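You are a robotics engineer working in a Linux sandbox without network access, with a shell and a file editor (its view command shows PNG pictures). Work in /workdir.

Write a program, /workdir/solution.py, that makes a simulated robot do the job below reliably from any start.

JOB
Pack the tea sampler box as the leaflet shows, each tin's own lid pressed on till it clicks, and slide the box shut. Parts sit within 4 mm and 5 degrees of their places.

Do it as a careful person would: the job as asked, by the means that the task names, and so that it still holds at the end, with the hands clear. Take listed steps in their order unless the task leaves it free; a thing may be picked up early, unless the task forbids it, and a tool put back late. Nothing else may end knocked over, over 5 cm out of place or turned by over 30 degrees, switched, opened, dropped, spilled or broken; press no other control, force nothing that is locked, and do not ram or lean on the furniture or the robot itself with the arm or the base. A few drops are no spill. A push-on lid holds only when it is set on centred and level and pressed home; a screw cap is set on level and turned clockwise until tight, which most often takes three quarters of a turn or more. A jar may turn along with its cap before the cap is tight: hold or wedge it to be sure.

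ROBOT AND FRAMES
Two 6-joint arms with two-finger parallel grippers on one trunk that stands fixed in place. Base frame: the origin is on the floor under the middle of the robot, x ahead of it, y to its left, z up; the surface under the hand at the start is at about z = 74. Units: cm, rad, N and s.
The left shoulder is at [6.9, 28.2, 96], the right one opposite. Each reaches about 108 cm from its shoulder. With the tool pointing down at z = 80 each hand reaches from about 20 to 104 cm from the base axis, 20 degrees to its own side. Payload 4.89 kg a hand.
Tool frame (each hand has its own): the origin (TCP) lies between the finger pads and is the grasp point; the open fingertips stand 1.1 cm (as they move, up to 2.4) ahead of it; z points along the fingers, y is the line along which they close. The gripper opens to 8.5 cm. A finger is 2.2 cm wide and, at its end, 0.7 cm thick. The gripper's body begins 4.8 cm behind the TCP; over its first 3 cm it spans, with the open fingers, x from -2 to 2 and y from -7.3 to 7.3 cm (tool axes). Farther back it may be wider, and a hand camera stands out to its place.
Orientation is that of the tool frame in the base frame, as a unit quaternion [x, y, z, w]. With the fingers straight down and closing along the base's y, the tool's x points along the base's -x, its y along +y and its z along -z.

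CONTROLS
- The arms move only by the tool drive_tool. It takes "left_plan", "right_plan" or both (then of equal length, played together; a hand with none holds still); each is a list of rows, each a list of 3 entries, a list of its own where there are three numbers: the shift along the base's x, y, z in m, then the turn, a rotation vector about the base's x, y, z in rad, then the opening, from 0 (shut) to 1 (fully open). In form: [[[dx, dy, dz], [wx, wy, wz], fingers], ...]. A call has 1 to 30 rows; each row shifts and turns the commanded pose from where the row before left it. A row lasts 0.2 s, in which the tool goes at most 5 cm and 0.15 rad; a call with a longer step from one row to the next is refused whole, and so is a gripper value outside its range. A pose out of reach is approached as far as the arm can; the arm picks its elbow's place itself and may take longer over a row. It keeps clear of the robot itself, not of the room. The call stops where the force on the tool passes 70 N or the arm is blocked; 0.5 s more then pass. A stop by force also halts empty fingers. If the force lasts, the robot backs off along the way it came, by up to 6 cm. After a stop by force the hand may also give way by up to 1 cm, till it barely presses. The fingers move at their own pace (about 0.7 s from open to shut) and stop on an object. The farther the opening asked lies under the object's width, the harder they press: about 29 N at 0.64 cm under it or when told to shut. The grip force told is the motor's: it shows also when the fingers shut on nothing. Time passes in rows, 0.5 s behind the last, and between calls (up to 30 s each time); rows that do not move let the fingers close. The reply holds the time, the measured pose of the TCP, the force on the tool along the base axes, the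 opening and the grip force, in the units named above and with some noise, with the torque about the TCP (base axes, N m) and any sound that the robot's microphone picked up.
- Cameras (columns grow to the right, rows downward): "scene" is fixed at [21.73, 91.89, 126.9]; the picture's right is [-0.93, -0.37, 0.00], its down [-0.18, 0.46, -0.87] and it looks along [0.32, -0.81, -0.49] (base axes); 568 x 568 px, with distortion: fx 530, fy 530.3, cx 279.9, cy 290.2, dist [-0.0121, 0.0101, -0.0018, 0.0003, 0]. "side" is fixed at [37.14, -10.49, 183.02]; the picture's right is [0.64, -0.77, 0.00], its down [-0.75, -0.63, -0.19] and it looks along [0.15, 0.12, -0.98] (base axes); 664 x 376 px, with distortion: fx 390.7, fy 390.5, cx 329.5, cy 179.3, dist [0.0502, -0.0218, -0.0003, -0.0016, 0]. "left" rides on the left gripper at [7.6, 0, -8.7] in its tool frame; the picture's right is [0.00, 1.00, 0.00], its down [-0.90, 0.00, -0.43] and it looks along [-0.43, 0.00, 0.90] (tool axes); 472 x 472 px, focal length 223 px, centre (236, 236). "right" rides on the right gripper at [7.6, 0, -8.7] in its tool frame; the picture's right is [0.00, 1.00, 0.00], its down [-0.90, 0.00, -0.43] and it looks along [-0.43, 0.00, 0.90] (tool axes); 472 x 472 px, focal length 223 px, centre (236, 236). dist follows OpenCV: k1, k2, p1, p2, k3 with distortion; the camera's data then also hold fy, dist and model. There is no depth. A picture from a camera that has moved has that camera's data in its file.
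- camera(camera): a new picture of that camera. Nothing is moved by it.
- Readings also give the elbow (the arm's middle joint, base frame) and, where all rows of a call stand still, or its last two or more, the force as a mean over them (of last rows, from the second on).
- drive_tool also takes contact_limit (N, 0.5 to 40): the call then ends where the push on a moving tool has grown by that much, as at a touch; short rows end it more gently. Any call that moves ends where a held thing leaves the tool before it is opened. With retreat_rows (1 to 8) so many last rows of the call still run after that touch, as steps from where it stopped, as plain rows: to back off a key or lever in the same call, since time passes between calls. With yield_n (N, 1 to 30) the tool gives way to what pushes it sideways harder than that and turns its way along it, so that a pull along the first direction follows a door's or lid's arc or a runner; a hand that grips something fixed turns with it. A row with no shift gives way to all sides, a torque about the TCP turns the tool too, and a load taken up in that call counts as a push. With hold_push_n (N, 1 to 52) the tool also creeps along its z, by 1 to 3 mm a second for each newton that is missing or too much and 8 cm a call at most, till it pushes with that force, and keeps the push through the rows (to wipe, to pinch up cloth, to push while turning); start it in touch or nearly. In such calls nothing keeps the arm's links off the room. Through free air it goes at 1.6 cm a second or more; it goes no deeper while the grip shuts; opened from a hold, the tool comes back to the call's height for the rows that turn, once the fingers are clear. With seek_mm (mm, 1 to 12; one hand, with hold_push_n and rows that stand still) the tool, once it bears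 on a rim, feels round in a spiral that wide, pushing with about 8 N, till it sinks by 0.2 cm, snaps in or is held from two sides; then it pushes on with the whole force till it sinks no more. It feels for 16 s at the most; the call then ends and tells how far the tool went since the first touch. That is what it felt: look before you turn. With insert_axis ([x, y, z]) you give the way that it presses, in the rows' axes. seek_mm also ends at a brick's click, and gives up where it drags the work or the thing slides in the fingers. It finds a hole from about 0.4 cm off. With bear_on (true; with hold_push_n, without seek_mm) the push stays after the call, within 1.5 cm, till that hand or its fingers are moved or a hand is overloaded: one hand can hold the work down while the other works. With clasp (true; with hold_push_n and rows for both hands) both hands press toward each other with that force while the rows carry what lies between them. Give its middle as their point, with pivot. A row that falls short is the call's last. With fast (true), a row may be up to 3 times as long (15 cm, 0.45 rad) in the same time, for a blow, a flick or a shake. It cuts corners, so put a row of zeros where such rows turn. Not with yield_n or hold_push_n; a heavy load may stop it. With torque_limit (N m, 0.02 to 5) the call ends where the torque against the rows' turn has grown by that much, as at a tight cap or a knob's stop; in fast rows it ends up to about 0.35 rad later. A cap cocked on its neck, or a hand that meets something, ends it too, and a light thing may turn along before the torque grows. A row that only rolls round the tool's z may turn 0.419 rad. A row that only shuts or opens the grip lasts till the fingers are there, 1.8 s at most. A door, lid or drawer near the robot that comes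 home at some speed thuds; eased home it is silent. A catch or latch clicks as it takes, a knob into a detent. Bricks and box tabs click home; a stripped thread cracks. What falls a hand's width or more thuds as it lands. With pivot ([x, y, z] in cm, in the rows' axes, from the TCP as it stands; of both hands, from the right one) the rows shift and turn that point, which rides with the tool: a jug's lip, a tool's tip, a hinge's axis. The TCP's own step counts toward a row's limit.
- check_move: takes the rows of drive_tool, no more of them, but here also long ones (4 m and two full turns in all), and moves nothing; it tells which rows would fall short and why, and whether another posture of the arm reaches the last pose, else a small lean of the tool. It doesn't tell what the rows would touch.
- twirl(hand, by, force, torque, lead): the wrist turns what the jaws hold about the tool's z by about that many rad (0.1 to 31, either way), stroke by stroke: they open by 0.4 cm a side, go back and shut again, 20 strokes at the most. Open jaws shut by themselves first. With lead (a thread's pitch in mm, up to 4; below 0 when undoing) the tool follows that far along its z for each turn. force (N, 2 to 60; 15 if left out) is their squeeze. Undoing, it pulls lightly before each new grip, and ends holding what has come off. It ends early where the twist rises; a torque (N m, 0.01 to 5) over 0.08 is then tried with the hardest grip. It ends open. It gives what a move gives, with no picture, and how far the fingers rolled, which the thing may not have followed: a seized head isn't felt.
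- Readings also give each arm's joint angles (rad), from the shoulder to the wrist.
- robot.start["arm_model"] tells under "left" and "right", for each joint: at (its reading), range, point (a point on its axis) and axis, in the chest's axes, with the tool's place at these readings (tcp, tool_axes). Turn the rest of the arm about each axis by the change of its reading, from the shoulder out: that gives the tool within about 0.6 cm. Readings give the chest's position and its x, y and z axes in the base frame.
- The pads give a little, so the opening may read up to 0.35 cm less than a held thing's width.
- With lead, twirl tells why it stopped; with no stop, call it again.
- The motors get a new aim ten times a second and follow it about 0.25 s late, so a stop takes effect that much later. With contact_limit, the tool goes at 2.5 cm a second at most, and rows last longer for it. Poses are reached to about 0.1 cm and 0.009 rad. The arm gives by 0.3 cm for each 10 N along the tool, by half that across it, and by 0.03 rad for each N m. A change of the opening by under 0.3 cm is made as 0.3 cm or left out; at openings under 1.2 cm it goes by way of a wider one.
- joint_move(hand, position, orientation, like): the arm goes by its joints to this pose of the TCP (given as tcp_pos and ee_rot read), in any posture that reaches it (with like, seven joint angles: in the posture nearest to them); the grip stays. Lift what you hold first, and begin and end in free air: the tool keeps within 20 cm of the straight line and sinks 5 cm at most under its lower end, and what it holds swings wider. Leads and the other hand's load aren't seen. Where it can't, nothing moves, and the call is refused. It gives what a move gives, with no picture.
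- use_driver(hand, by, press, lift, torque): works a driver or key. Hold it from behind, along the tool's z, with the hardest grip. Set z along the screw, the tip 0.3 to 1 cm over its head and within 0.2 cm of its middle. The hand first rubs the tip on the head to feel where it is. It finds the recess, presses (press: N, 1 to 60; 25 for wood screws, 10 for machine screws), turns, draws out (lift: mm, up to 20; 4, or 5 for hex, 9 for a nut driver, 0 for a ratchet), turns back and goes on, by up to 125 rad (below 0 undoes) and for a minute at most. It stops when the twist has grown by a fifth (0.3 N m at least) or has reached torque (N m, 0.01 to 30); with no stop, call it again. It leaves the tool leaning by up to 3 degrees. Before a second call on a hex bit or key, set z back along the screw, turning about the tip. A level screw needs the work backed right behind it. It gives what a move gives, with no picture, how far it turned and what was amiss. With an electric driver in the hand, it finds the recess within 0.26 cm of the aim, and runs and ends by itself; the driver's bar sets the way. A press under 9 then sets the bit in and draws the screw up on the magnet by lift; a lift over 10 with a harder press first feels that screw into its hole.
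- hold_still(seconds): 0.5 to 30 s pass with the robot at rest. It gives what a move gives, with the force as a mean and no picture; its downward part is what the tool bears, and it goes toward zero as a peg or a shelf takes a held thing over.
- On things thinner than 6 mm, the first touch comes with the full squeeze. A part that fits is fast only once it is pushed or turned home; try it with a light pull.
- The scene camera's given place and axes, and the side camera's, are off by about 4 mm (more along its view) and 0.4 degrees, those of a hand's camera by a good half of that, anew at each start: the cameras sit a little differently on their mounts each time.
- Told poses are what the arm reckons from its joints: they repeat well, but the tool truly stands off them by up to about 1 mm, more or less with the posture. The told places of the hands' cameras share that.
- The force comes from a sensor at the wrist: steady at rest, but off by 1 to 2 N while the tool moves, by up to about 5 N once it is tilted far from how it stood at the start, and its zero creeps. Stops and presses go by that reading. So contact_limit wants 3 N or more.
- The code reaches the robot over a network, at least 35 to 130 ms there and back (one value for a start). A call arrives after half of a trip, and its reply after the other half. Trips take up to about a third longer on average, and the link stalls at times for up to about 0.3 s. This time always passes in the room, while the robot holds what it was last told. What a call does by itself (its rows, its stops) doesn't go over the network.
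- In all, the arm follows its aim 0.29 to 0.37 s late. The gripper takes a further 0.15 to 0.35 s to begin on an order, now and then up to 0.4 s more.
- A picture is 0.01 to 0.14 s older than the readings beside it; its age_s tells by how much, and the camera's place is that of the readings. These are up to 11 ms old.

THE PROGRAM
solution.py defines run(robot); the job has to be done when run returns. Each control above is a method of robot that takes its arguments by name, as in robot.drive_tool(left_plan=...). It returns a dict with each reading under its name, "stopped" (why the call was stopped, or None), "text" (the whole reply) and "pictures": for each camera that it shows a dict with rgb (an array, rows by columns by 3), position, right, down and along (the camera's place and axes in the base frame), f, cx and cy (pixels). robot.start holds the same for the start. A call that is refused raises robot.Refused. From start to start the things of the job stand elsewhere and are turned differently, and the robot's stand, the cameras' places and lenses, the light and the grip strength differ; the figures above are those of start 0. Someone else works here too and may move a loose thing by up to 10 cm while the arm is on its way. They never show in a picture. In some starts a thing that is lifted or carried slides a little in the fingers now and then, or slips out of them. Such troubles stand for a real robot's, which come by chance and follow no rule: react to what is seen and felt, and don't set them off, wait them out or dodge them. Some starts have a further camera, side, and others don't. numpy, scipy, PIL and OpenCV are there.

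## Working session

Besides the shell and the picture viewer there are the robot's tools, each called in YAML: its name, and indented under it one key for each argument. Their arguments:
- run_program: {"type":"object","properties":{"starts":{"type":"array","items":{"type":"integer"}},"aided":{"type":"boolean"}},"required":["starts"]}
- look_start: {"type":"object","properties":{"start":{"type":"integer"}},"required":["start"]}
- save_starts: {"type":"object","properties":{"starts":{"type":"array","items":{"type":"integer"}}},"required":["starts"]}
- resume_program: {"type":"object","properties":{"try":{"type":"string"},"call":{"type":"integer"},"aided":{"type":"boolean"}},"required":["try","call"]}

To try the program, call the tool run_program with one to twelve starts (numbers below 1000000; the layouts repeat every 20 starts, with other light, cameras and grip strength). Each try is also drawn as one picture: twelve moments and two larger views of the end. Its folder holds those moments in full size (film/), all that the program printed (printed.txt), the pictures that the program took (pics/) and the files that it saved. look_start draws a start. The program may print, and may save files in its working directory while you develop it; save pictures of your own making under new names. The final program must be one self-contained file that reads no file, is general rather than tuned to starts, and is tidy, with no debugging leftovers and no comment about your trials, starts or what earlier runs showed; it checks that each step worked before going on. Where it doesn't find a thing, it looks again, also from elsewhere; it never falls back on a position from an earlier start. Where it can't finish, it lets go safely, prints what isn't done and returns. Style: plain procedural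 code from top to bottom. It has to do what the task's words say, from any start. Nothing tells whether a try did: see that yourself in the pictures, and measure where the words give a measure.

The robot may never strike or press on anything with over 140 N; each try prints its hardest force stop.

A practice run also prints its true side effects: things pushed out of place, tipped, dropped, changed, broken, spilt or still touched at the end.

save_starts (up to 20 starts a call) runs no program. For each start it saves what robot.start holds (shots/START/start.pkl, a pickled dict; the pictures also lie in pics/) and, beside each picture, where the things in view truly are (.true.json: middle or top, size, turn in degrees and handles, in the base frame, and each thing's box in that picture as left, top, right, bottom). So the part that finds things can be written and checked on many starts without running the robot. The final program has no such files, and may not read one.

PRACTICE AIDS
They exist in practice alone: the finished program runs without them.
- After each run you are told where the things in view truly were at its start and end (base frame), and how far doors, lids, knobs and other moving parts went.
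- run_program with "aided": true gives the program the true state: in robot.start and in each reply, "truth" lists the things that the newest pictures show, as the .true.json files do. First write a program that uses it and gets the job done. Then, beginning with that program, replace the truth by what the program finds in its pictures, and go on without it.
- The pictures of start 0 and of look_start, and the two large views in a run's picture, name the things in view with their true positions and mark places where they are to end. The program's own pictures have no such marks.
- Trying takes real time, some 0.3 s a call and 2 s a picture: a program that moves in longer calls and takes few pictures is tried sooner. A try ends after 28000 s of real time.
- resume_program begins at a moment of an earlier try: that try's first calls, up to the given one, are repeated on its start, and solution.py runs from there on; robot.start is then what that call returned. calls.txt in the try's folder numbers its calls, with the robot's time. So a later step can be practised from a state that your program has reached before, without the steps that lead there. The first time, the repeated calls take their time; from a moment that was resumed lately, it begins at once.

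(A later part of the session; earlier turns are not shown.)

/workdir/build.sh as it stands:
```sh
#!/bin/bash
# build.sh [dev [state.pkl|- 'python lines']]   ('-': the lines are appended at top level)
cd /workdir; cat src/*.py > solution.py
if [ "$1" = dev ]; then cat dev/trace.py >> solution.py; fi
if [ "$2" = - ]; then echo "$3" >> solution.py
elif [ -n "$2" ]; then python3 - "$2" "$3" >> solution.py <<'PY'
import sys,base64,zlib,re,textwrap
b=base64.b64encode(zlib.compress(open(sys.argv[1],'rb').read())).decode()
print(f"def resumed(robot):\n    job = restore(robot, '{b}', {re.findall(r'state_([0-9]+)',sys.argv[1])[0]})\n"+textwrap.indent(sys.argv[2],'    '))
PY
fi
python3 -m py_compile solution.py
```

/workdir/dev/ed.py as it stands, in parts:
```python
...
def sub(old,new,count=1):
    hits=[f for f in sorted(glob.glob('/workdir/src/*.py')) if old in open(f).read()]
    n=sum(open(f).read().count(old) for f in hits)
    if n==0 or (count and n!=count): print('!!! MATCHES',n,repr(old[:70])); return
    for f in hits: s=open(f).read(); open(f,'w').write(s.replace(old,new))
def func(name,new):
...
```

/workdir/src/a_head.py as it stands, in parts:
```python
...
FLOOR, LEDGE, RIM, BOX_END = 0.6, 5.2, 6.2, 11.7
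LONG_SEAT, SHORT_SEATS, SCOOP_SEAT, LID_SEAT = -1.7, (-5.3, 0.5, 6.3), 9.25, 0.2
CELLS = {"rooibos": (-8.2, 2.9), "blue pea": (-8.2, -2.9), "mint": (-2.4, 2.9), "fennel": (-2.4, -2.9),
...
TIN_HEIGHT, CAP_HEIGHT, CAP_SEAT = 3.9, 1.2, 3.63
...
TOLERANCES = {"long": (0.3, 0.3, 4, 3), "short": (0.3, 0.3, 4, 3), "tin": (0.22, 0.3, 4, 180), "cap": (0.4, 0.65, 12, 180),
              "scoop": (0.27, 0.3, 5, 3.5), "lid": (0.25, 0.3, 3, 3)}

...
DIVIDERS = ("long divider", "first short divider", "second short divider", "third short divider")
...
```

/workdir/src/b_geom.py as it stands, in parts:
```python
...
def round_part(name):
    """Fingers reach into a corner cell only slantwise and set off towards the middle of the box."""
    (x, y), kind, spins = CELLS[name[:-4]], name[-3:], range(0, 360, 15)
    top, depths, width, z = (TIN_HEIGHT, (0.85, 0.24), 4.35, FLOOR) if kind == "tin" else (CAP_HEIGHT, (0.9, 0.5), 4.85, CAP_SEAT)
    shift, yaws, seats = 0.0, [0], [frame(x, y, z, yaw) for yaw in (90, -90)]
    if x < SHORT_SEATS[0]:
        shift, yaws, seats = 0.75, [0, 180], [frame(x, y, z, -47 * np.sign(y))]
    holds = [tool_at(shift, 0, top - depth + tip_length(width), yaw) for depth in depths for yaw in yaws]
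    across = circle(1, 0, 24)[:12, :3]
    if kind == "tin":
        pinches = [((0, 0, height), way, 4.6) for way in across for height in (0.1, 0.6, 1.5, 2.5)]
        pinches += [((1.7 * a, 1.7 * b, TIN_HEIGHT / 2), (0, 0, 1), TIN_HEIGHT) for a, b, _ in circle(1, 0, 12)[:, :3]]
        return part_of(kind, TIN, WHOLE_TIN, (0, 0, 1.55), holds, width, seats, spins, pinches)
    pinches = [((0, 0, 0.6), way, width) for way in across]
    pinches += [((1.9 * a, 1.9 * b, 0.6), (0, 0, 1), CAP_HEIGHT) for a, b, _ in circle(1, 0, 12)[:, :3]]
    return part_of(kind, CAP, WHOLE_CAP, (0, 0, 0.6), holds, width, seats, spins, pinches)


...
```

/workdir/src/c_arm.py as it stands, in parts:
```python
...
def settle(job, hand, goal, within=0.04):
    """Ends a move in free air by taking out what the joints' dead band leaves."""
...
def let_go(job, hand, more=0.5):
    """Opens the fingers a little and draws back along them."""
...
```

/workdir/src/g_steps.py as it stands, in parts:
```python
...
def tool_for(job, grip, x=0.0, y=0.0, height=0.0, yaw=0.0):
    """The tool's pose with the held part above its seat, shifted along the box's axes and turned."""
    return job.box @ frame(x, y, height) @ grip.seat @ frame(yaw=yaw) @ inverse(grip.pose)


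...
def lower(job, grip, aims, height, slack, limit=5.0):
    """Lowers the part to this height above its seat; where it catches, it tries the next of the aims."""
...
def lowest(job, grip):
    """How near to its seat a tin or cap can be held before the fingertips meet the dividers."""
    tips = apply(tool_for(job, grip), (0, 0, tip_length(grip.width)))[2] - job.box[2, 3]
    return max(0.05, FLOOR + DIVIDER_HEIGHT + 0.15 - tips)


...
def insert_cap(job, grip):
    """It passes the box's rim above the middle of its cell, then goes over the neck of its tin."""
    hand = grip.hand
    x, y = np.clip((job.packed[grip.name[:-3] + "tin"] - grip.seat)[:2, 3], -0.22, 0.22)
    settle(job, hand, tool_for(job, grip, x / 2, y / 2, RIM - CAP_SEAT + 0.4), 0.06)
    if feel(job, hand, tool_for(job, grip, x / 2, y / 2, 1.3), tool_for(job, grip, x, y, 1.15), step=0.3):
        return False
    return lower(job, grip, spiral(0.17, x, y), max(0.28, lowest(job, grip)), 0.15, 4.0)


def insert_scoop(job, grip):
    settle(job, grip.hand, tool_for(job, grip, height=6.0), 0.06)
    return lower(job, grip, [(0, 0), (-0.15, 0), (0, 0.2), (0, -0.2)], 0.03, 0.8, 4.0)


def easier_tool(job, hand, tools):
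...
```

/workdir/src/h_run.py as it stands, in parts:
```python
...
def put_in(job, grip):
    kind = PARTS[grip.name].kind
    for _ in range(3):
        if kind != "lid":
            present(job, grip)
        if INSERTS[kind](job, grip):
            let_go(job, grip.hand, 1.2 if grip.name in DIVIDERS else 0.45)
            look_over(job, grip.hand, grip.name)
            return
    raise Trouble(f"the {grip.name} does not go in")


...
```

run_program:
  starts: [47,50,57,61,51]
  aided: true

```text
start 47: the program ran to its end; ended at 812 s after 514 calls; force stops 0; side effects: none; picture: runs/020_start47/film.png
truly, at the start (base frame, cm): sampler box middle [57.0, 0.1, 77.1], turned -73.0 degrees; long divider middle [43.4, -23.1, 76.4], turned -88.0 degrees; short divider middle [31.4, -23.4, 76.4], turned -88.0 degrees; short divider middle [35.4, -23.3, 76.4], turned -88.0 degrees; short divider middle [39.4, -23.2, 76.4], turned -88.0 degrees; rooibos tin middle [57.2, 23.8, 75.9], turned 67.0 degrees; mint tin middle [70.5, 19.7, 75.9], turned -165.0 degrees; hibiscus tin middle [33.4, 22.8, 75.9], turned 88.0 degrees; blue pea tin middle [49.2, 33.3, 75.9], turned -150.0 degrees; fennel tin middle [45.1, 22.2, 75.9], turned 9.0 degrees; cacao tin middle [64.1, 33.8, 75.9], turned 12.0 degrees; caddy scoop middle [61.0, -20.9, 74.9], turned -123.0 degrees; sliding lid middle [35.7, 5.3, 74.9], turned -104.0 degrees; rooibos lid middle [45.5, 45.9, 74.6], turned -100.0 degrees; mint lid middle [29.6, 37.4, 74.6], turned -15.0 degrees; hibiscus lid middle [33.4, 29.4, 74.6], turned -96.0 degrees
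truly, at the end (base frame, cm): sampler box middle [56.7, 0.8, 77.1], turned -78.0 degrees; long divider middle [56.4, 2.5, 76.4], turned -78.0 degrees; short divider middle [58.1, -5.3, 76.4], turned -168.0 degrees; short divider middle [56.8, 0.4, 76.4], turned -168.0 degrees; short divider middle [55.6, 6.0, 76.4], turned -168.0 degrees; rooibos tin middle [58.0, 9.5, 76.5], turned 119.0 degrees; mint tin middle [59.1, 4.1, 76.5], turned -155.0 degrees; hibiscus tin middle [60.3, -1.9, 76.5], turned 100.0 degrees; blue pea tin middle [52.2, 8.4, 76.5], turned 177.0 degrees; fennel tin middle [53.4, 2.5, 76.5], turned 21.0 degrees; cacao tin middle [54.7, -3.1, 76.5], turned 21.0 degrees; caddy scoop middle [58.6, -8.3, 75.5], turned -75.0 degrees; sliding lid middle [56.8, 0.7, 80.1], turned -78.0 degrees; rooibos lid middle [58.0, 9.5, 78.2], turned -47.0 degrees; mint lid middle [59.1, 4.1, 78.2], turned -5.0 degrees; hibiscus lid middle [60.3, -1.9, 78.2], turned -86.0 degrees
The box is packed and shut.
calls 514 clock 812.1
off: mintin 0.36 minlid 0.36

start 50: the program ran to its end; ended at 786 s after 485 calls; force stops 0; side effects: none; picture: runs/020_start50/film.png
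truly, at the start (base frame, cm): sampler box middle [61.7, 3.1, 77.1], turned 88.0 degrees; long divider middle [60.6, -21.4, 76.4], turned -106.0 degrees; short divider middle [49.1, -18.0, 76.4], turned -106.0 degrees; short divider middle [52.9, -19.1, 76.4], turned -106.0 degrees; short divider middle [56.8, -20.2, 76.4], turned -106.0 degrees; rooibos tin middle [64.1, 41.8, 75.9], turned 73.0 degrees; mint tin middle [75.2, 27.0, 75.9], turned 165.0 degrees; hibiscus tin middle [76.4, 35.0, 75.9], turned -151.0 degrees; blue pea tin middle [76.0, 8.1, 75.9], turned -87.0 degrees; fennel tin middle [59.6, 51.8, 75.9], turned 138.0 degrees; cacao tin middle [72.3, 43.2, 75.9], turned -110.0 degrees; caddy scoop middle [44.4, -33.4, 74.9], turned -52.0 degrees; sliding lid middle [45.4, 4.0, 74.9], turned -90.0 degrees; rooibos lid middle [58.5, 21.7, 74.6], turned 53.0 degrees; mint lid middle [46.2, 22.6, 74.6], turned 93.0 degrees; hibiscus lid middle [52.5, 30.5, 74.6], turned 166.0 degrees
truly, at the end (base frame, cm): sampler box middle [61.6, 2.5, 77.1], turned 88.0 degrees; long divider middle [61.6, 0.8, 76.4], turned 88.0 degrees; short divider middle [61.9, 8.8, 76.4], turned 178.0 degrees; short divider middle [61.6, 3.0, 76.4], turned 178.0 degrees; short divider middle [61.4, -2.8, 76.4], turned 178.0 degrees; rooibos tin middle [58.4, -5.7, 76.5], turned 113.0 degrees; mint tin middle [58.7, 0.0, 76.5], turned 165.0 degrees; hibiscus tin middle [59.0, 6.0, 76.5], turned -155.0 degrees; blue pea tin middle [64.3, -5.9, 76.5], turned -132.0 degrees; fennel tin middle [64.6, -0.2, 76.5], turned 133.0 degrees; cacao tin middle [64.8, 5.7, 76.5], turned -113.0 degrees; caddy scoop middle [62.1, 11.7, 75.5], turned 88.0 degrees; sliding lid middle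 [61.6, 2.7, 80.1], turned 88.0 degrees; rooibos lid middle [58.4, -5.7, 78.2], turned -176.0 degrees; mint lid middle [58.7, 0.0, 78.2], turned 92.0 degrees; hibiscus lid middle [59.0, 6.0, 78.2], turned 163.0 degrees
The box is packed and shut.
calls 485 clock 786.4
off: fentin 0.27

start 57: the program ran to its end; ended at 900 s after 551 calls; force stops 0; side effects: none; picture: runs/020_start57/film.png
truly, at the start (base frame, cm): sampler box middle [61.4, 5.9, 77.1], turned -89.0 degrees; long divider middle [47.8, -31.9, 76.4], turned -95.0 degrees; short divider middle [35.9, -30.7, 76.4], turned -95.0 degrees; short divider middle [39.9, -31.1, 76.4], turned -95.0 degrees; short divider middle [43.8, -31.4, 76.4], turned -95.0 degrees; rooibos tin middle [45.8, 42.7, 75.9], turned 165.0 degrees; mint tin middle [36.9, 30.7, 75.9], turned 37.0 degrees; hibiscus tin middle [66.7, 45.8, 75.9], turned 147.0 degrees; blue pea tin middle [54.5, 32.7, 75.9], turned -110.0 degrees; fennel tin middle [55.4, 24.8, 75.9], turned 175.0 degrees; cacao tin middle [47.3, 24.8, 75.9], turned 54.0 degrees; caddy scoop middle [48.9, -18.7, 74.9], turned -74.0 degrees; sliding lid middle [39.4, 3.5, 74.9], turned -23.0 degrees; rooibos lid middle [57.3, 44.0, 74.6], turned 107.0 degrees; mint lid middle [37.0, 21.9, 74.6], turned 109.0 degrees; hibiscus lid middle [30.0, 50.7, 74.6], turned 79.0 degrees
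truly, at the end (base frame, cm): sampler box middle [61.5, 6.4, 77.1], turned -89.0 degrees; long divider middle [61.4, 8.1, 76.4], turned -89.0 degrees; short divider middle [61.6, 0.1, 76.4], turned -179.0 degrees; short divider middle [61.4, 5.9, 76.4], turned -179.0 degrees; short divider middle [61.4, 11.7, 76.4], turned -179.0 degrees; rooibos tin middle [64.3, 14.7, 76.5], turned -149.0 degrees; mint tin middle [64.4, 8.7, 76.5], turned 39.0 degrees; blue pea tin middle [58.6, 14.6, 76.5], turned -147.0 degrees; fennel tin middle [58.6, 8.7, 76.5], turned 172.0 degrees; cacao tin middle [58.6, 2.7, 76.5], turned 55.0 degrees; caddy scoop middle [61.5, -3.0, 75.5], turned -87.0 degrees; sliding lid middle [61.4, 6.2, 80.1], turned -89.0 degrees; rooibos lid middle [64.3, 14.7, 78.2], turned 150.0 degrees; mint lid middle [64.4, 8.7, 78.2], turned 109.0 degrees; hibiscus lid middle [64.5, 2.9, 78.2], turned 79.0 degrees; blue pea lid middle [58.6, 14.6, 78.2], turned 25.0 degrees
Trying again: the blue pea tin is not where it was.
The box is packed and shut.
calls 551 clock 899.5
off: cactin 0.26 cadoop 0.26

start 61: the program ran to its end; ended at 1029 s after 619 calls; force stops 0; side effects: none; picture: runs/020_start61/film.png
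truly, at the start (base frame, cm): sampler box middle [73.3, -10.3, 77.1], turned -14.0 degrees; long divider middle [66.0, -30.6, 76.4], turned -75.0 degrees; short divider middle [54.4, -33.6, 76.4], turned -75.0 degrees; short divider middle [58.3, -32.6, 76.4], turned -75.0 degrees; short divider middle [62.1, -31.5, 76.4], turned -75.0 degrees; rooibos tin middle [78.6, 4.5, 75.9], turned -28.0 degrees; mint tin middle [71.1, 37.4, 75.9], turned 148.0 degrees; hibiscus tin middle [68.6, 5.1, 75.9], turned 153.0 degrees; blue pea tin middle [93.9, 21.8, 75.9], turned 131.0 degrees; fennel tin middle [61.7, 26.0, 75.9], turned -144.0 degrees; cacao tin middle [83.5, 16.7, 75.9], turned -36.0 degrees; caddy scoop middle [81.0, -29.1, 74.9], turned -94.0 degrees; sliding lid middle [50.3, -8.0, 74.9], turned -85.0 degrees; rooibos lid middle [49.9, 24.6, 74.6], turned 159.0 degrees; mint lid middle [75.9, 23.3, 74.6], turned -90.0 degrees; hibiscus lid middle [46.1, 15.1, 74.6], turned -159.0 degrees
truly, at the end (base frame, cm): sampler box middle [72.8, -9.7, 77.1], turned -73.0 degrees; long divider middle [72.3, -8.1, 76.4], turned -73.0 degrees; short divider middle [74.7, -15.8, 76.4], turned 17.0 degrees; short divider middle [72.9, -10.2, 76.4], turned 17.0 degrees; short divider middle [71.3, -4.7, 76.4], turned 17.0 degrees; rooibos tin middle [73.3, -1.1, 76.5], turned -148.0 degrees; mint tin middle [75.0, -6.7, 76.5], turned 167.0 degrees; hibiscus tin middle [76.8, -12.2, 76.5], turned 80.0 degrees; blue pea tin middle [67.7, -2.5, 76.5], turned -34.0 degrees; fennel tin middle [69.5, -8.3, 76.5], turned -127.0 degrees; cacao tin middle [71.1, -14.0, 76.5], turned -19.0 degrees; caddy scoop middle [75.5, -18.7, 75.5], turned -71.0 degrees; sliding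 lid middle [72.9, -9.9, 80.1], turned -73.0 degrees; rooibos lid middle [73.3, -1.1, 78.2], turned -142.0 degrees; mint lid middle [75.0, -6.7, 78.2], turned -74.0 degrees; hibiscus lid middle [76.8, -12.2, 78.2], turned -142.0 degrees
Trying again: the third short divider slipped out of the fingers.
Trying again: the blue pea tin slipped out of the fingers.
The box is packed and shut.
calls 619 clock 1028.9
off: hibtin 0.25 hiblid 0.25

start 51: the program ran to its end; ended at 980 s after 615 calls; force stops 0; side effects: none; picture: runs/020_start51/film.png
truly, at the start (base frame, cm): sampler box middle [61.8, -6.8, 77.1], turned -88.0 degrees; long divider middle [54.4, -36.4, 76.4], turned -64.0 degrees; short divider middle [43.6, -41.6, 76.4], turned -64.0 degrees; short divider middle [47.2, -39.8, 76.4], turned -64.0 degrees; short divider middle [50.8, -38.1, 76.4], turned -64.0 degrees; rooibos tin middle [73.0, 6.2, 75.9], turned -162.0 degrees; mint tin middle [63.3, 9.9, 75.9], turned -34.0 degrees; hibiscus tin middle [77.7, 29.4, 75.9], turned -57.0 degrees; blue pea tin middle [58.8, 25.1, 75.9], turned -143.0 degrees; fennel tin middle [82.3, 17.2, 75.9], turned 146.0 degrees; cacao tin middle [67.2, 38.8, 75.9], turned 144.0 degrees; caddy scoop middle [65.9, -26.6, 74.9], turned 100.0 degrees; sliding lid middle [43.4, -14.5, 74.9], turned -88.0 degrees; rooibos lid middle [54.2, 34.0, 74.6], turned 136.0 degrees; mint lid middle [41.5, 37.5, 74.6], turned 149.0 degrees; hibiscus lid middle [37.8, 11.7, 74.6], turned -124.0 degrees
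truly, at the end (base frame, cm): sampler box middle [61.6, -6.1, 77.1], turned -88.0 degrees; long divider middle [61.5, -4.4, 76.4], turned -88.0 degrees; short divider middle [61.8, -12.4, 76.4], turned 2.0 degrees; short divider middle [61.6, -6.6, 76.4], turned -178.0 degrees; short divider middle [61.4, -0.8, 76.4], turned 2.0 degrees; rooibos tin middle [64.3, 2.1, 76.5], turned -118.0 degrees; mint tin middle [64.5, -3.7, 76.5], turned 59.0 degrees; hibiscus tin middle [64.8, -9.5, 76.5], turned -56.0 degrees; blue pea tin middle [58.5, 2.1, 76.5], turned 178.0 degrees; fennel tin middle [58.7, -3.7, 76.5], turned 127.0 degrees; cacao tin middle [58.9, -9.7, 76.5], turned 146.0 degrees; caddy scoop middle [61.8, -15.4, 75.5], turned -87.0 degrees; sliding lid middle [61.6, -6.3, 80.1], turned -88.0 degrees; rooibos lid middle [64.3, 2.1, 78.2], turned 179.0 degrees; mint lid middle [64.5, -3.7, 78.2], turned 153.0 degrees; hibiscus lid middle [64.8, -9.5, 78.2], turned -123.0 degrees
Trying again: the second short divider slipped out of the fingers.
Trying again: the fennel tin slipped out of the fingers.
The box is packed and shut.
calls 615 clock 980.1
off:
```

```bash
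cd /workdir; grep -n "TRUE" runs/020_start47/log.txt | cut -c1-220; cat dev/lg.sh
```

```text
20:  #83 TRUE long divider (-0.12 0.08 z2.4 t0 y0)
34:  #108 TRUE short divider-5.3 (0.06 -0.11 z2.4 t0 y-90)
48:  #132 TRUE short divider0.5 (-0.01 -0.10 z2.4 t0 y-90)
62:  #159 TRUE short divider6.3 (0.06 0.08 z2.4 t0 y-90)
74:  #180 TRUE rooibos tin (-0.06 0.08 z2.5 t0)
86:  #200 TRUE blue pea tin (0.12 0.02 z2.5 t0)
99:  #218 TRUE mint tin (0.06 0.05 z2.5 t0)
111:  #237 TRUE fennel tin (0.05 0.03 z2.5 t0)
123:  #257 TRUE hibiscus tin (-0.01 0.06 z2.5 t0)
136:  #279 TRUE cacao tin (-0.00 0.13 z2.5 t0)
149:  #298 TRUE rooibos lid (-0.06 0.08 z4.4 t0)
162:  #318 TRUE rooibos lid (-0.06 0.08 z4.2 t0)
172:  #333 TRUE long divider (0.05 -0.06 z2.4 t0 y0)
195:  #369 TRUE mint lid (-0.04 0.07 z4.4 t0)
201:  #379 TRUE mint lid (0.08 0.15 z4.2 t0)
211:  #396 TRUE blue pea tin (-0.07 0.06 z2.5 t0)
226:  #422 TRUE mint tin (-0.23 0.11 z2.5 t0); mint lid (-0.23 0.11 z4.2 t0); hibiscus lid (-0.03 -0.04 z4.4 t0)
232:  #432 TRUE hibiscus lid (0.09 0.04 z4.2 t0)
254:  #477 TRUE caddy scoop (0.08 -0.13 z1.5 t0 y3)
269:  #510 TRUE sliding lid (-0.08 0.08 z6.1 t0 y0)
#!/bin/bash
# lg.sh run from to : log lines by call number
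awk -v a=$2 -v b=$3 '{ if (match($0,/#[0-9]+/)) n=substr($0,RSTART+1,RLENGTH-1)+0; if (n>=a && n<=b) print substr($0,1,170) }' /workdir/runs/$1*/log.txt
```

```bash
cd /workdir; dev/lg.sh 020_start47 345 514
```

```text
  #345 l fingers 4.05 -> 4.83 grip 38.6
  #345 l opened 4.05 -> 4.83 F[-1.3 -1.  12.2]
  #346 l lim 10.0 box[-41.27 -17.37   3.69] F[-0.1  0.5 -0.1] w4.83  
  #348 l lim 4.0 box[-25.7   -6.83   2.39] F[0.  0.4 0.9] w4.83 row 5 (left hand): TOUCH 
  #352 spot CAP 0.84 [-0.33  0.01  0.    0.    0.    0.  ]
  #354 l lim 5.0 box[-25.86  -7.79   2.34] F[1.4 1.  0.5] w6.31  
  #355 l fingers 4.05 -> 4.83 grip 37.7
  #358 measure_grip CAP 0.97 [-0.03  0.    0.    0.06  1.28 -0.  ]
  #358 measure_grip CAP 0.90 [-0.01  0.    0.    0.    0.    0.  ]
  kind mint cap {'rooi': 1.35, 'blue': 1.12, 'mint': 0.12, 'fenn': 1.19, 'hibi': 1.75, 'caca': 1.03} 1.0
  #358 refind_box FILLED_BOX 1.00 [-0.01  0.02  0.    0.    0.   -0.04]
  #363 l lim 4.0 box[-2.44  3.09  7.06] F[0.2 0.8 1.3] w4.83  
  #364 l lim 4.0 box[-2.42  3.12  6.45] F[0.3 0.3 0.4] w4.83  
  #369 TRUE mint lid (-0.04 0.07 z4.4 t0)
  #372 refind_box FILLED_BOX 0.95 [-0.01 -0.01  0.    0.    0.    0.08]
  #372 look_over CAP 0.83 [0.05 0.02 0.1  0.35 0.44 0.  ]
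  #375 l lim 4.0 box[-2.42  2.92  7.38] F[0.3 1.4 1. ] w0.0 row 8 (left hand): TOUCH 
  #376 l lim 35.0 box[-2.34  3.05  7.25] F[-0.2  0.9  4.6] w0.0 row 10 (left hand): TOUCH snap
#377 t=582 pack ['fennel cap']
  #379 TRUE mint lid (0.08 0.15 z4.2 t0)
  #379 spot CAP 0.74 [0.17 0.29 0.   0.   0.   0.  ]
  #383 l lim 5.0 box[-49.3   -8.55   2.4 ] F[0.4 0.1 0.8] w6.31  
  #384 l fingers 4.05 -> 4.83 grip 38.8
  #387 measure_grip CAP 0.95 [-0.07  0.    0.16 -0.14  1.33  0.  ]
  #387 measure_grip CAP 0.80 [ 0.06  0.    0.   -0.    0.    0.  ]
  kind fennel cap {'rooi': 0.48, 'blue': 1.89, 'mint': 0.99, 'fenn': 0.26, 'hibi': 1.42, 'caca': 0.91} 1.0
  #387 refind_box FILLED_BOX 0.82 [-0.    0.05  0.    0.    0.   -0.14]
  #390 l lim 4.0 box[-2.37 -3.03  7.06] F[0.4 0.7 0.5] w4.83  
  #391 l lim 4.0 box[-2.36 -2.96  6.54] F[0.7 0.8 1.1] w4.83 row 3 (left hand): TOUCH 
  #396 TRUE blue pea tin (-0.07 0.06 z2.5 t0)
  #399 refind_box FILLED_BOX 0.97 [ 0.02 -0.04  0.    0.    0.    0.13]
  #399 look_over CAP 0.71 [ 0.04 -0.01  0.1   0.27  0.39  0.  ]
  #402 l lim 4.0 box[-2.34 -2.93  7.38] F[1.  0.8 1.6] w0.0 row 9 (left hand): TOUCH 
  #403 l lim 35.0 box[-2.31 -2.9   7.25] F[0.2 0.1 3.5] w0.0 row 10 (left hand): TOUCH snap
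#404 t=626 pack ['hibiscus cap']
  #406 spot CAP 0.79 [ 0.06 -0.07  0.    0.    0.    0.  ]
  #410 l lim 5.0 box[-33.48 -16.64   2.35] F[0.3 1.  1. ] w6.35  
  #411 l fingers 4.05 -> 4.83 grip 37.4
  #414 measure_grip CAP 0.90 [-0.03  0.01 -0.02 -0.05  0.97  0.  ]
  #414 measure_grip CAP 0.85 [-0.02 -0.    0.    0.    0.   -0.  ]
  kind hibiscus cap {'rooi': 1.06, 'blue': 1.71, 'mint': 1.61, 'fenn': 1.62, 'hibi': 0.03, 'caca': 0.7} 1.0
  #414 refind_box FILLED_BOX 1.00 [-0.03  0.    0.    0.    0.   -0.01]
  #416 l lim 4.0 box[3.32 2.89 7.03] F[0.5 0.9 0.3] w4.83  
  #417 l lim 4.0 box[3.39 2.91 6.43] F[1.  0.3 0.5] w4.83  
  #422 TRUE mint tin (-0.23 0.11 z2.5 t0); mint lid (-0.23 0.11 z4.2 t0); hibiscus lid (-0.03 -0.04 z4.4 t0)
  #425 refind_box FILLED_BOX 1.00 [ 0.    0.01  0.    0.    0.   -0.05]
  #425 look_over CAP 0.83 [-0.05  0.06  0.08  0.27  0.51 -0.  ]
  #428 l lim 4.0 box[3.28 2.83 7.39] F[0.2 0.6 2.3] w0.0 row 8 (left hand): TOUCH 
  #429 l lim 35.0 box[3.36 2.88 7.24] F[-0.3  0.4  5.7] w0.0 row 10 (left hand): TOUCH snap
#430 t=667 pack ['cacao cap']
  #432 TRUE hibiscus lid (0.09 0.04 z4.2 t0)
  #432 spot CAP 0.90 [-0.22  0.22  0.    0.    0.    0.  ]
  #436 l lim 5.0 box[-41.46  -9.7    2.35] F[ 0.3 -0.1  1.1] w6.31  
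  #437 l fingers 4.05 -> 4.75 grip 38.0
  #440 measure_grip CAP 0.96 [-0.05  0.01  0.    0.1   1.26 -0.  ]
  #440 measure_grip CAP 0.86 [-0.03 -0.    0.   -0.    0.    0.  ]
  kind cacao cap {'rooi': 0.82, 'blue': 1.24, 'mint': 0.9, 'fenn': 1.18, 'hibi': 0.73, 'caca': 0.03} 1.0
  #440 refind_box FILLED_BOX 0.81 [ 0.01  0.03  0.    0.    0.   -0.01]
  #444 l lim 4.0 box[ 3.37 -2.9   7.05] F[0.6 0.7 0.6] w4.75  
  #445 l lim 4.0 box[ 3.38 -2.86  6.45] F[0.4 0.4 0.4] w4.75  
  #453 refind_box FILLED_BOX 1.00 [-0.02 -0.02  0.    0.    0.    0.03]
  #453 look_over CAP 0.76 [ 0.08  0.01  0.07  0.23  0.39 -0.  ]
  #456 l lim 4.0 box[ 3.37 -2.81  7.38] F[0.7 0.6 2. ] w0.0 row 8 (left hand): TOUCH 
  #457 l lim 35.0 box[ 3.41 -2.79  7.25] F[-0.4  0.3  4.4] w0.0 row 10 (left hand): TOUCH snap
#458 t=710 pack ['scoop']
  #461 spot SCOOP 1.00 [ 0.12  0.09  0.    0.    0.   -0.51]
  #463 r lim 5.0 box[18.93 -1.33  3.32] F[0.6 0.9 0.2] w0.8  
  #464 r fingers -0.45 -> 0.27 grip 33.6
  #467 measure_grip SCOOP 0.88 [-0.03 -0.02  0.06  0.02 -0.18 -0.  ]
  #467 measure_grip SCOOP 0.81 [-0.07  0.    0.    0.   -0.   -0.  ]
  #467 refind_box FILLED_BOX 0.87 [ 0.04 -0.01  0.    0.    0.   -0.  ]
  #472 r lim 4.0 box[ 8.08 -2.54  3.96] F[0.1 1.3 0.2] w0.27 row 21 (right hand): TOUCH 
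  #477 TRUE caddy scoop (0.08 -0.13 z1.5 t0 y3)
  #480 refind_box FILLED_BOX 0.88 [-0.36  0.01  0.    0.    0.   -0.19]
  #480 look_over SCOOP 0.92 [0.07 0.09 0.02 0.11 0.05 3.06]
#480 t=745 make_room_for_lid []
#480 t=745 pack ['sliding lid']
  #482 spot SLIDER 0.88 [ 0.05 -0.07  0.    0.    0.   -0.38]
  #485 r lim 5.0 box[  0.84 -24.31   2.91] F[ 0.4  0.9 -0.3] w2.85  
  #486 r fingers 0.55 -> 1.41 grip 31.2
#486 t=755 insert_lid []
  #495 insert_lid SLIDER 0.96 [ 0.1   0.04  0.03 -0.02 -0.32  0.11]
  #495 refind_box FILLED_BOX 0.91 [ 0.06  0.03  0.    0.    0.   -0.15]
  #497 l lim 3.0 box[-12.97  -0.01   4.98] F[0.2 0.6 0.5] w3.0  
  #499 r lim 8.0 box[31.71  0.02  8.21] F[-0.1  0.5 -1.7] w1.41  
  #500 r lim 10.0 box[19.25  0.1   8.02] F[0.1 0.  0.6] w1.41  
  #502 r lim 10.0 box[10.    0.08  8.01] F[ 0.5 -2.6  0.3] w2.62 row 25 (right hand): TOUCH 
  #510 TRUE sliding lid (-0.08 0.08 z6.1 t0 y0)
  #513 refind_box FILLED_BOX 0.96 [ 0.02 -0.04  0.    0.    0.    0.05]
  #513 look_over SLIDER 0.83 [-0.1   0.05  0.18 -0.14  1.09  0.02]
```

```bash
cd /workdir; sed -n '456,480p' runs/020_start47/calls.txt | cut -c1-200; for s in 50 57 61 51; do grep -A12 "pack \['scoop" runs/020_start$s/log.txt | tail -5 | cut -c1-130; done
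```

```text
456 705.6 s drive_tool
457 708.4 s drive_tool
458 710.1 s drive_tool
459 713.9 s drive_tool
460 716.9 s drive_tool
461 717.0 s camera
462 718.5 s drive_tool
463 720.2 s drive_tool
464 722.1 s drive_tool
465 725.4 s drive_tool
466 726.3 s drive_tool
467 726.3 s camera
468 727.2 s drive_tool
469 728.1 s drive_tool
470 729.0 s drive_tool
471 729.9 s drive_tool
472 735.1 s drive_tool
473 737.0 s drive_tool
474 738.7 s drive_tool
475 740.0 s drive_tool
476 740.9 s drive_tool
477 741.0 s camera
478 743.9 s drive_tool
479 744.7 s drive_tool
480 744.8 s camera
  #448 TRUE caddy scoop (-0.09 -0.18 z1.5 t0 y0)
  #451 refind_box FILLED_BOX 0.80 [-0.12 -0.    0.    0.    0.    0.02]
  #451 look_over SCOOP 0.81 [ 0.06 -0.11  0.12 -0.23 -0.04  0.58]
#451 t=711 make_room_for_lid []
#451 t=711 pack ['sliding lid']
  #516 TRUE mint tin (0.25 0.14 z2.5 t0); hibiscus tin (0.25 0.14 z2.5 t0); cacao tin (0.25 0.04 z2.5 t0); caddy scoop (0.20 -0.06
  #519 refind_box FILLED_BOX 0.85 [-0.28 -0.02  0.    0.    0.   -0.22]
  #519 look_over SCOOP 0.85 [ 0.06  0.04 -0.04 -0.11 -0.06  2.16]
#519 t=834 make_room_for_lid []
#519 t=834 pack ['sliding lid']
  #580 r lim 4.0 box[ 8.16 -2.54  3.98] F[ 0.  -0.7  1.6] w0.27  
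  #585 TRUE short divider0.5 (-0.02 -0.15 z2.4 t0 y90); cacao tin (0.19 -0.08 z2.5 t0); caddy scoop (0.17 -0.14 z1.5 t0 y3)
  #588 refind_box FILLED_BOX 1.00 [-0.19 -0.04  0.    0.    0.   -0.14]
  #588 look_over SCOOP 0.87 [ 0.07  0.08 -0.08 -0.23 -0.06  2.48]
#588 t=962 make_room_for_lid []
  #579 TRUE rooibos tin (0.10 0.08 z2.5 t0); caddy scoop (0.10 -0.12 z1.5 t0 y1)
  #582 refind_box FILLED_BOX 0.94 [-0.17  0.08  0.    0.    0.   -0.26]
  #582 look_over SCOOP 0.83 [ 0.12 -0.   -0.05 -0.01 -0.07  1.21]
#582 t=912 make_room_for_lid []
#582 t=912 pack ['sliding lid']
```

```bash
cd /workdir; ./build.sh dev runs/020_start47/state_458.pkl 'h="right"
for target in (0.6, 0.75, 1.0, 1.25):
    set_fingers(job,h,0.0); job.fingers[h]=target; t0=job.now["clock"]; ws=[]
    play(job,h,[raised(job.aim[h],0.1)]); ws.append((round(job.now["clock"]-t0,2),opening(job,h)))
    for k in range(3):
        play(job,h,[raised(job.aim[h],0.1)]); ws.append((round(job.now["clock"]-t0,2),opening(job,h)))
    print(target,ws)
    set_fingers(job,h,0.0); job.fingers[h]=target; t0=job.now["clock"]
    play(job,h,[job.aim[h]]); print("  still row", round(job.now["clock"]-t0,2), opening(job,h))
'
```

```text
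(no output)
```

resume_program:
  try: "020_start47"
  call: 458
  aided: true

```text
start 47: the program ran to its end; ended at 744 s after 28 calls; force stops 0; side effects: none; picture: runs/021_start47/film.png
truly, at the start (base frame, cm): sampler box middle [57.0, 0.1, 77.1], turned -73.0 degrees; long divider middle [43.4, -23.1, 76.4], turned -88.0 degrees; short divider middle [31.4, -23.4, 76.4], turned -88.0 degrees; short divider middle [35.4, -23.3, 76.4], turned -88.0 degrees; short divider middle [39.4, -23.2, 76.4], turned -88.0 degrees; rooibos tin middle [57.2, 23.8, 75.9], turned 67.0 degrees; mint tin middle [70.5, 19.7, 75.9], turned -165.0 degrees; hibiscus tin middle [33.4, 22.8, 75.9], turned 88.0 degrees; blue pea tin middle [49.2, 33.3, 75.9], turned -150.0 degrees; fennel tin middle [45.1, 22.2, 75.9], turned 9.0 degrees; cacao tin middle [64.1, 33.8, 75.9], turned 12.0 degrees; caddy scoop middle [61.0, -20.9, 74.9], turned -123.0 degrees; sliding lid middle [35.7, 5.3, 74.9], turned -104.0 degrees; rooibos lid middle [45.5, 45.9, 74.6], turned -100.0 degrees; mint lid middle [29.6, 37.4, 74.6], turned -15.0 degrees; hibiscus lid middle [33.4, 29.4, 74.6], turned -96.0 degrees
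truly, at the end (base frame, cm): sampler box middle [56.8, 0.3, 77.1], turned -78.0 degrees; long divider middle [56.4, 1.9, 76.4], turned -78.0 degrees; short divider middle [58.2, -5.9, 76.4], turned -168.0 degrees; short divider middle [56.9, -0.2, 76.4], turned -168.0 degrees; short divider middle [55.6, 5.4, 76.4], turned -168.0 degrees; rooibos tin middle [58.1, 8.9, 76.5], turned 119.0 degrees; mint tin middle [59.2, 3.5, 76.5], turned -155.0 degrees; hibiscus tin middle [60.4, -2.5, 76.5], turned 100.0 degrees; blue pea tin middle [52.3, 7.7, 76.5], turned 177.0 degrees; fennel tin middle [53.5, 1.9, 76.5], turned 21.0 degrees; cacao tin middle [54.8, -3.7, 76.5], turned 22.0 degrees; caddy scoop middle [61.0, -20.9, 74.9], turned -123.0 degrees; sliding lid middle [35.7, 5.3, 74.9], turned -104.0 degrees; rooibos lid middle [58.1, 8.9, 78.2], turned -46.0 degrees; mint lid middle [59.2, 3.5, 78.2], turned -5.0 degrees; hibiscus lid middle [60.4, -2.5, 78.2], turned -86.0 degrees
0.6 [(1.3, 0.61), (2.2, 0.61), (3.0, 0.61), (3.9, 0.61)]
  still row 1.3 0.61
0.75 [(1.3, 0.8), (2.2, 0.8), (3.0, 0.8), (3.9, 0.8)]
  still row 1.2 0.8
1.0 [(1.3, 0.99), (2.2, 0.99), (3.0, 0.99), (3.9, 0.99)]
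  still row 1.2 0.99
1.25 [(1.3, 1.29), (2.2, 1.29), (3.1, 1.29), (4.0, 1.29)]
  still row 1.3 1.29
calls 486 clock 744.3
```

```bash
cd /workdir; ls runs/020_start47 runs/020_start47/film | grep -v state_ | tr '\n' ' '; ls runs/020_start47/pics | tail -4; cat runs/020_start47/printed.txt; for r in runs/020_* runs/019_start48; do echo $r; grep TRUE $r/log.txt | awk '{n=substr($1,2)+0} n>0' | tr ';' '\n' | grep -E "(mint|fennel|hibiscus|cacao) tin" | sed 's/.*TRUE//; s/ z2.5 t0//; s/ tin//' | tr '\n' ' '; echo; done
```

```text
runs/020_start47: calls.txt film film.png fits.pkl log.txt pics printed.txt solution.py  runs/020_start47/film: 00_0s.png 01_41s.png 02_70s.png 03_109s.png 04_153s.png 05_193s.png 06_272s.png 07_338s.png 08_466s.png 09_643s.png 10_714s.png 11_812s.png 562_right.json
562_right.png
565_right.json
565_right.png
The box is packed and shut.
calls 514 clock 812.1
off: mintin 0.36 minlid 0.36
runs/020_start47
 mint (0.06 0.05)  fennel (0.05 0.03)  hibiscus (-0.01 0.06)  cacao (-0.00 0.13)  mint (-0.23 0.11) 
runs/020_start50
 mint (-0.10 -0.09)  fennel (0.00 -0.09)  hibiscus (0.00 -0.08)  cacao (-0.09 -0.09)  mint (-0.30 -0.09)  fennel (-0.20 -0.09) 
runs/020_start51
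 mint (-0.00 -0.01)  fennel (-0.00 -0.02)  hibiscus (0.01 0.08)  cacao (0.00 0.08) 
runs/020_start57
 mint (0.05 0.04)  fennel (-0.05 0.04)  hibiscus (0.05 0.04)  cacao (0.05 0.04)  mint (0.25 0.14)  hibiscus (0.25 0.14)  cacao (0.25 0.04) 
runs/020_start61
 mint (-0.05 0.04)  fennel (-0.03 0.09)  hibiscus (0.01 0.03)  cacao (-0.01 -0.02)  mint (0.02 -0.08)  mint (0.08 0.11)  hibiscus (0.06 0.22)  cacao (0.12 0.05)  cacao (0.19 -0.08)  fennel (0.10 0.15) 
runs/019_start48
 mint (0.02 -0.10)  fennel (0.01 -0.09)  hibiscus (-0.03 -0.02)  cacao (0.09 -0.07)  fennel (-0.06 -0.21)  hibiscus (0.10 -0.08)  cacao (0.02 -0.19) 
```

```bash
cd /workdir; cat dev/ed.py; python3 - <<'E'
exec(open('dev/ed.py').read())
sub("(CAP_HEIGHT, (0.9, 0.5), 4.85, CAP_SEAT)","(CAP_HEIGHT, (0.72, 0.45), 4.85, CAP_SEAT)")
sub("max(0.28, lowest(job, grip)), 0.15, 4.0)","max(0.4, lowest(job, grip)), 0.15, 4.0)")
sub("SCOOP_SEAT, LID_SEAT = -1.7, (-5.3, 0.5, 6.3), 9.25, 0.2","SCOOP_SEAT, LID_SEAT = -1.7, (-5.3, 0.5, 6.3), 9.2, 0.2")
func("insert_scoop",'''def insert_scoop(job, grip):
    """It goes down a little off its seat, which leaves the finger beside the divider room to open."""
    settle(job, grip.hand, tool_for(job, grip, 0.14, 0.08, 6.0), 0.06)
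    return lower(job, grip, [(0.14, 0.08), (0, 0.08), (0.14, 0.25), (0.14, -0.1)], 0.03, 0.8, 4.0)
''')
sub('let_go(job, grip.hand, 1.2 if grip.name in DIVIDERS else 0.45)','let_go(job, grip.hand, 1.2 if grip.name in DIVIDERS else 0.45 if kind == "tin" else 0.36)')
sub('"scoop": (0.27, 0.3, 5, 3.5)','"scoop": (0.3, 0.3, 5, 3.5)')
E
./build.sh dev
```

```text
import glob,sys
def sub(old,new,count=1):
    hits=[f for f in sorted(glob.glob('/workdir/src/*.py')) if old in open(f).read()]
    n=sum(open(f).read().count(old) for f in hits)
    if n==0 or (count and n!=count): print('!!! MATCHES',n,repr(old[:70])); return
    for f in hits: s=open(f).read(); open(f,'w').write(s.replace(old,new))
def func(name,new):
    import re
    for f in sorted(glob.glob('/workdir/src/*.py')):
        s=open(f).read(); m=re.search(r'^def '+name+r'\(.*?(?=^\S|\Z)',s,re.S|re.M)
        if m:
            m=re.search(r'^def '+name+r'\(.*?\n(?=\n\n|\Z)',s,re.S|re.M)
            open(f,'w').write(s[:m.start()]+(new.strip('\n')+'\n' if new else '')+s[m.end()+(0 if new else 2):]); return
    print('!!! NO FUNC',name)
```

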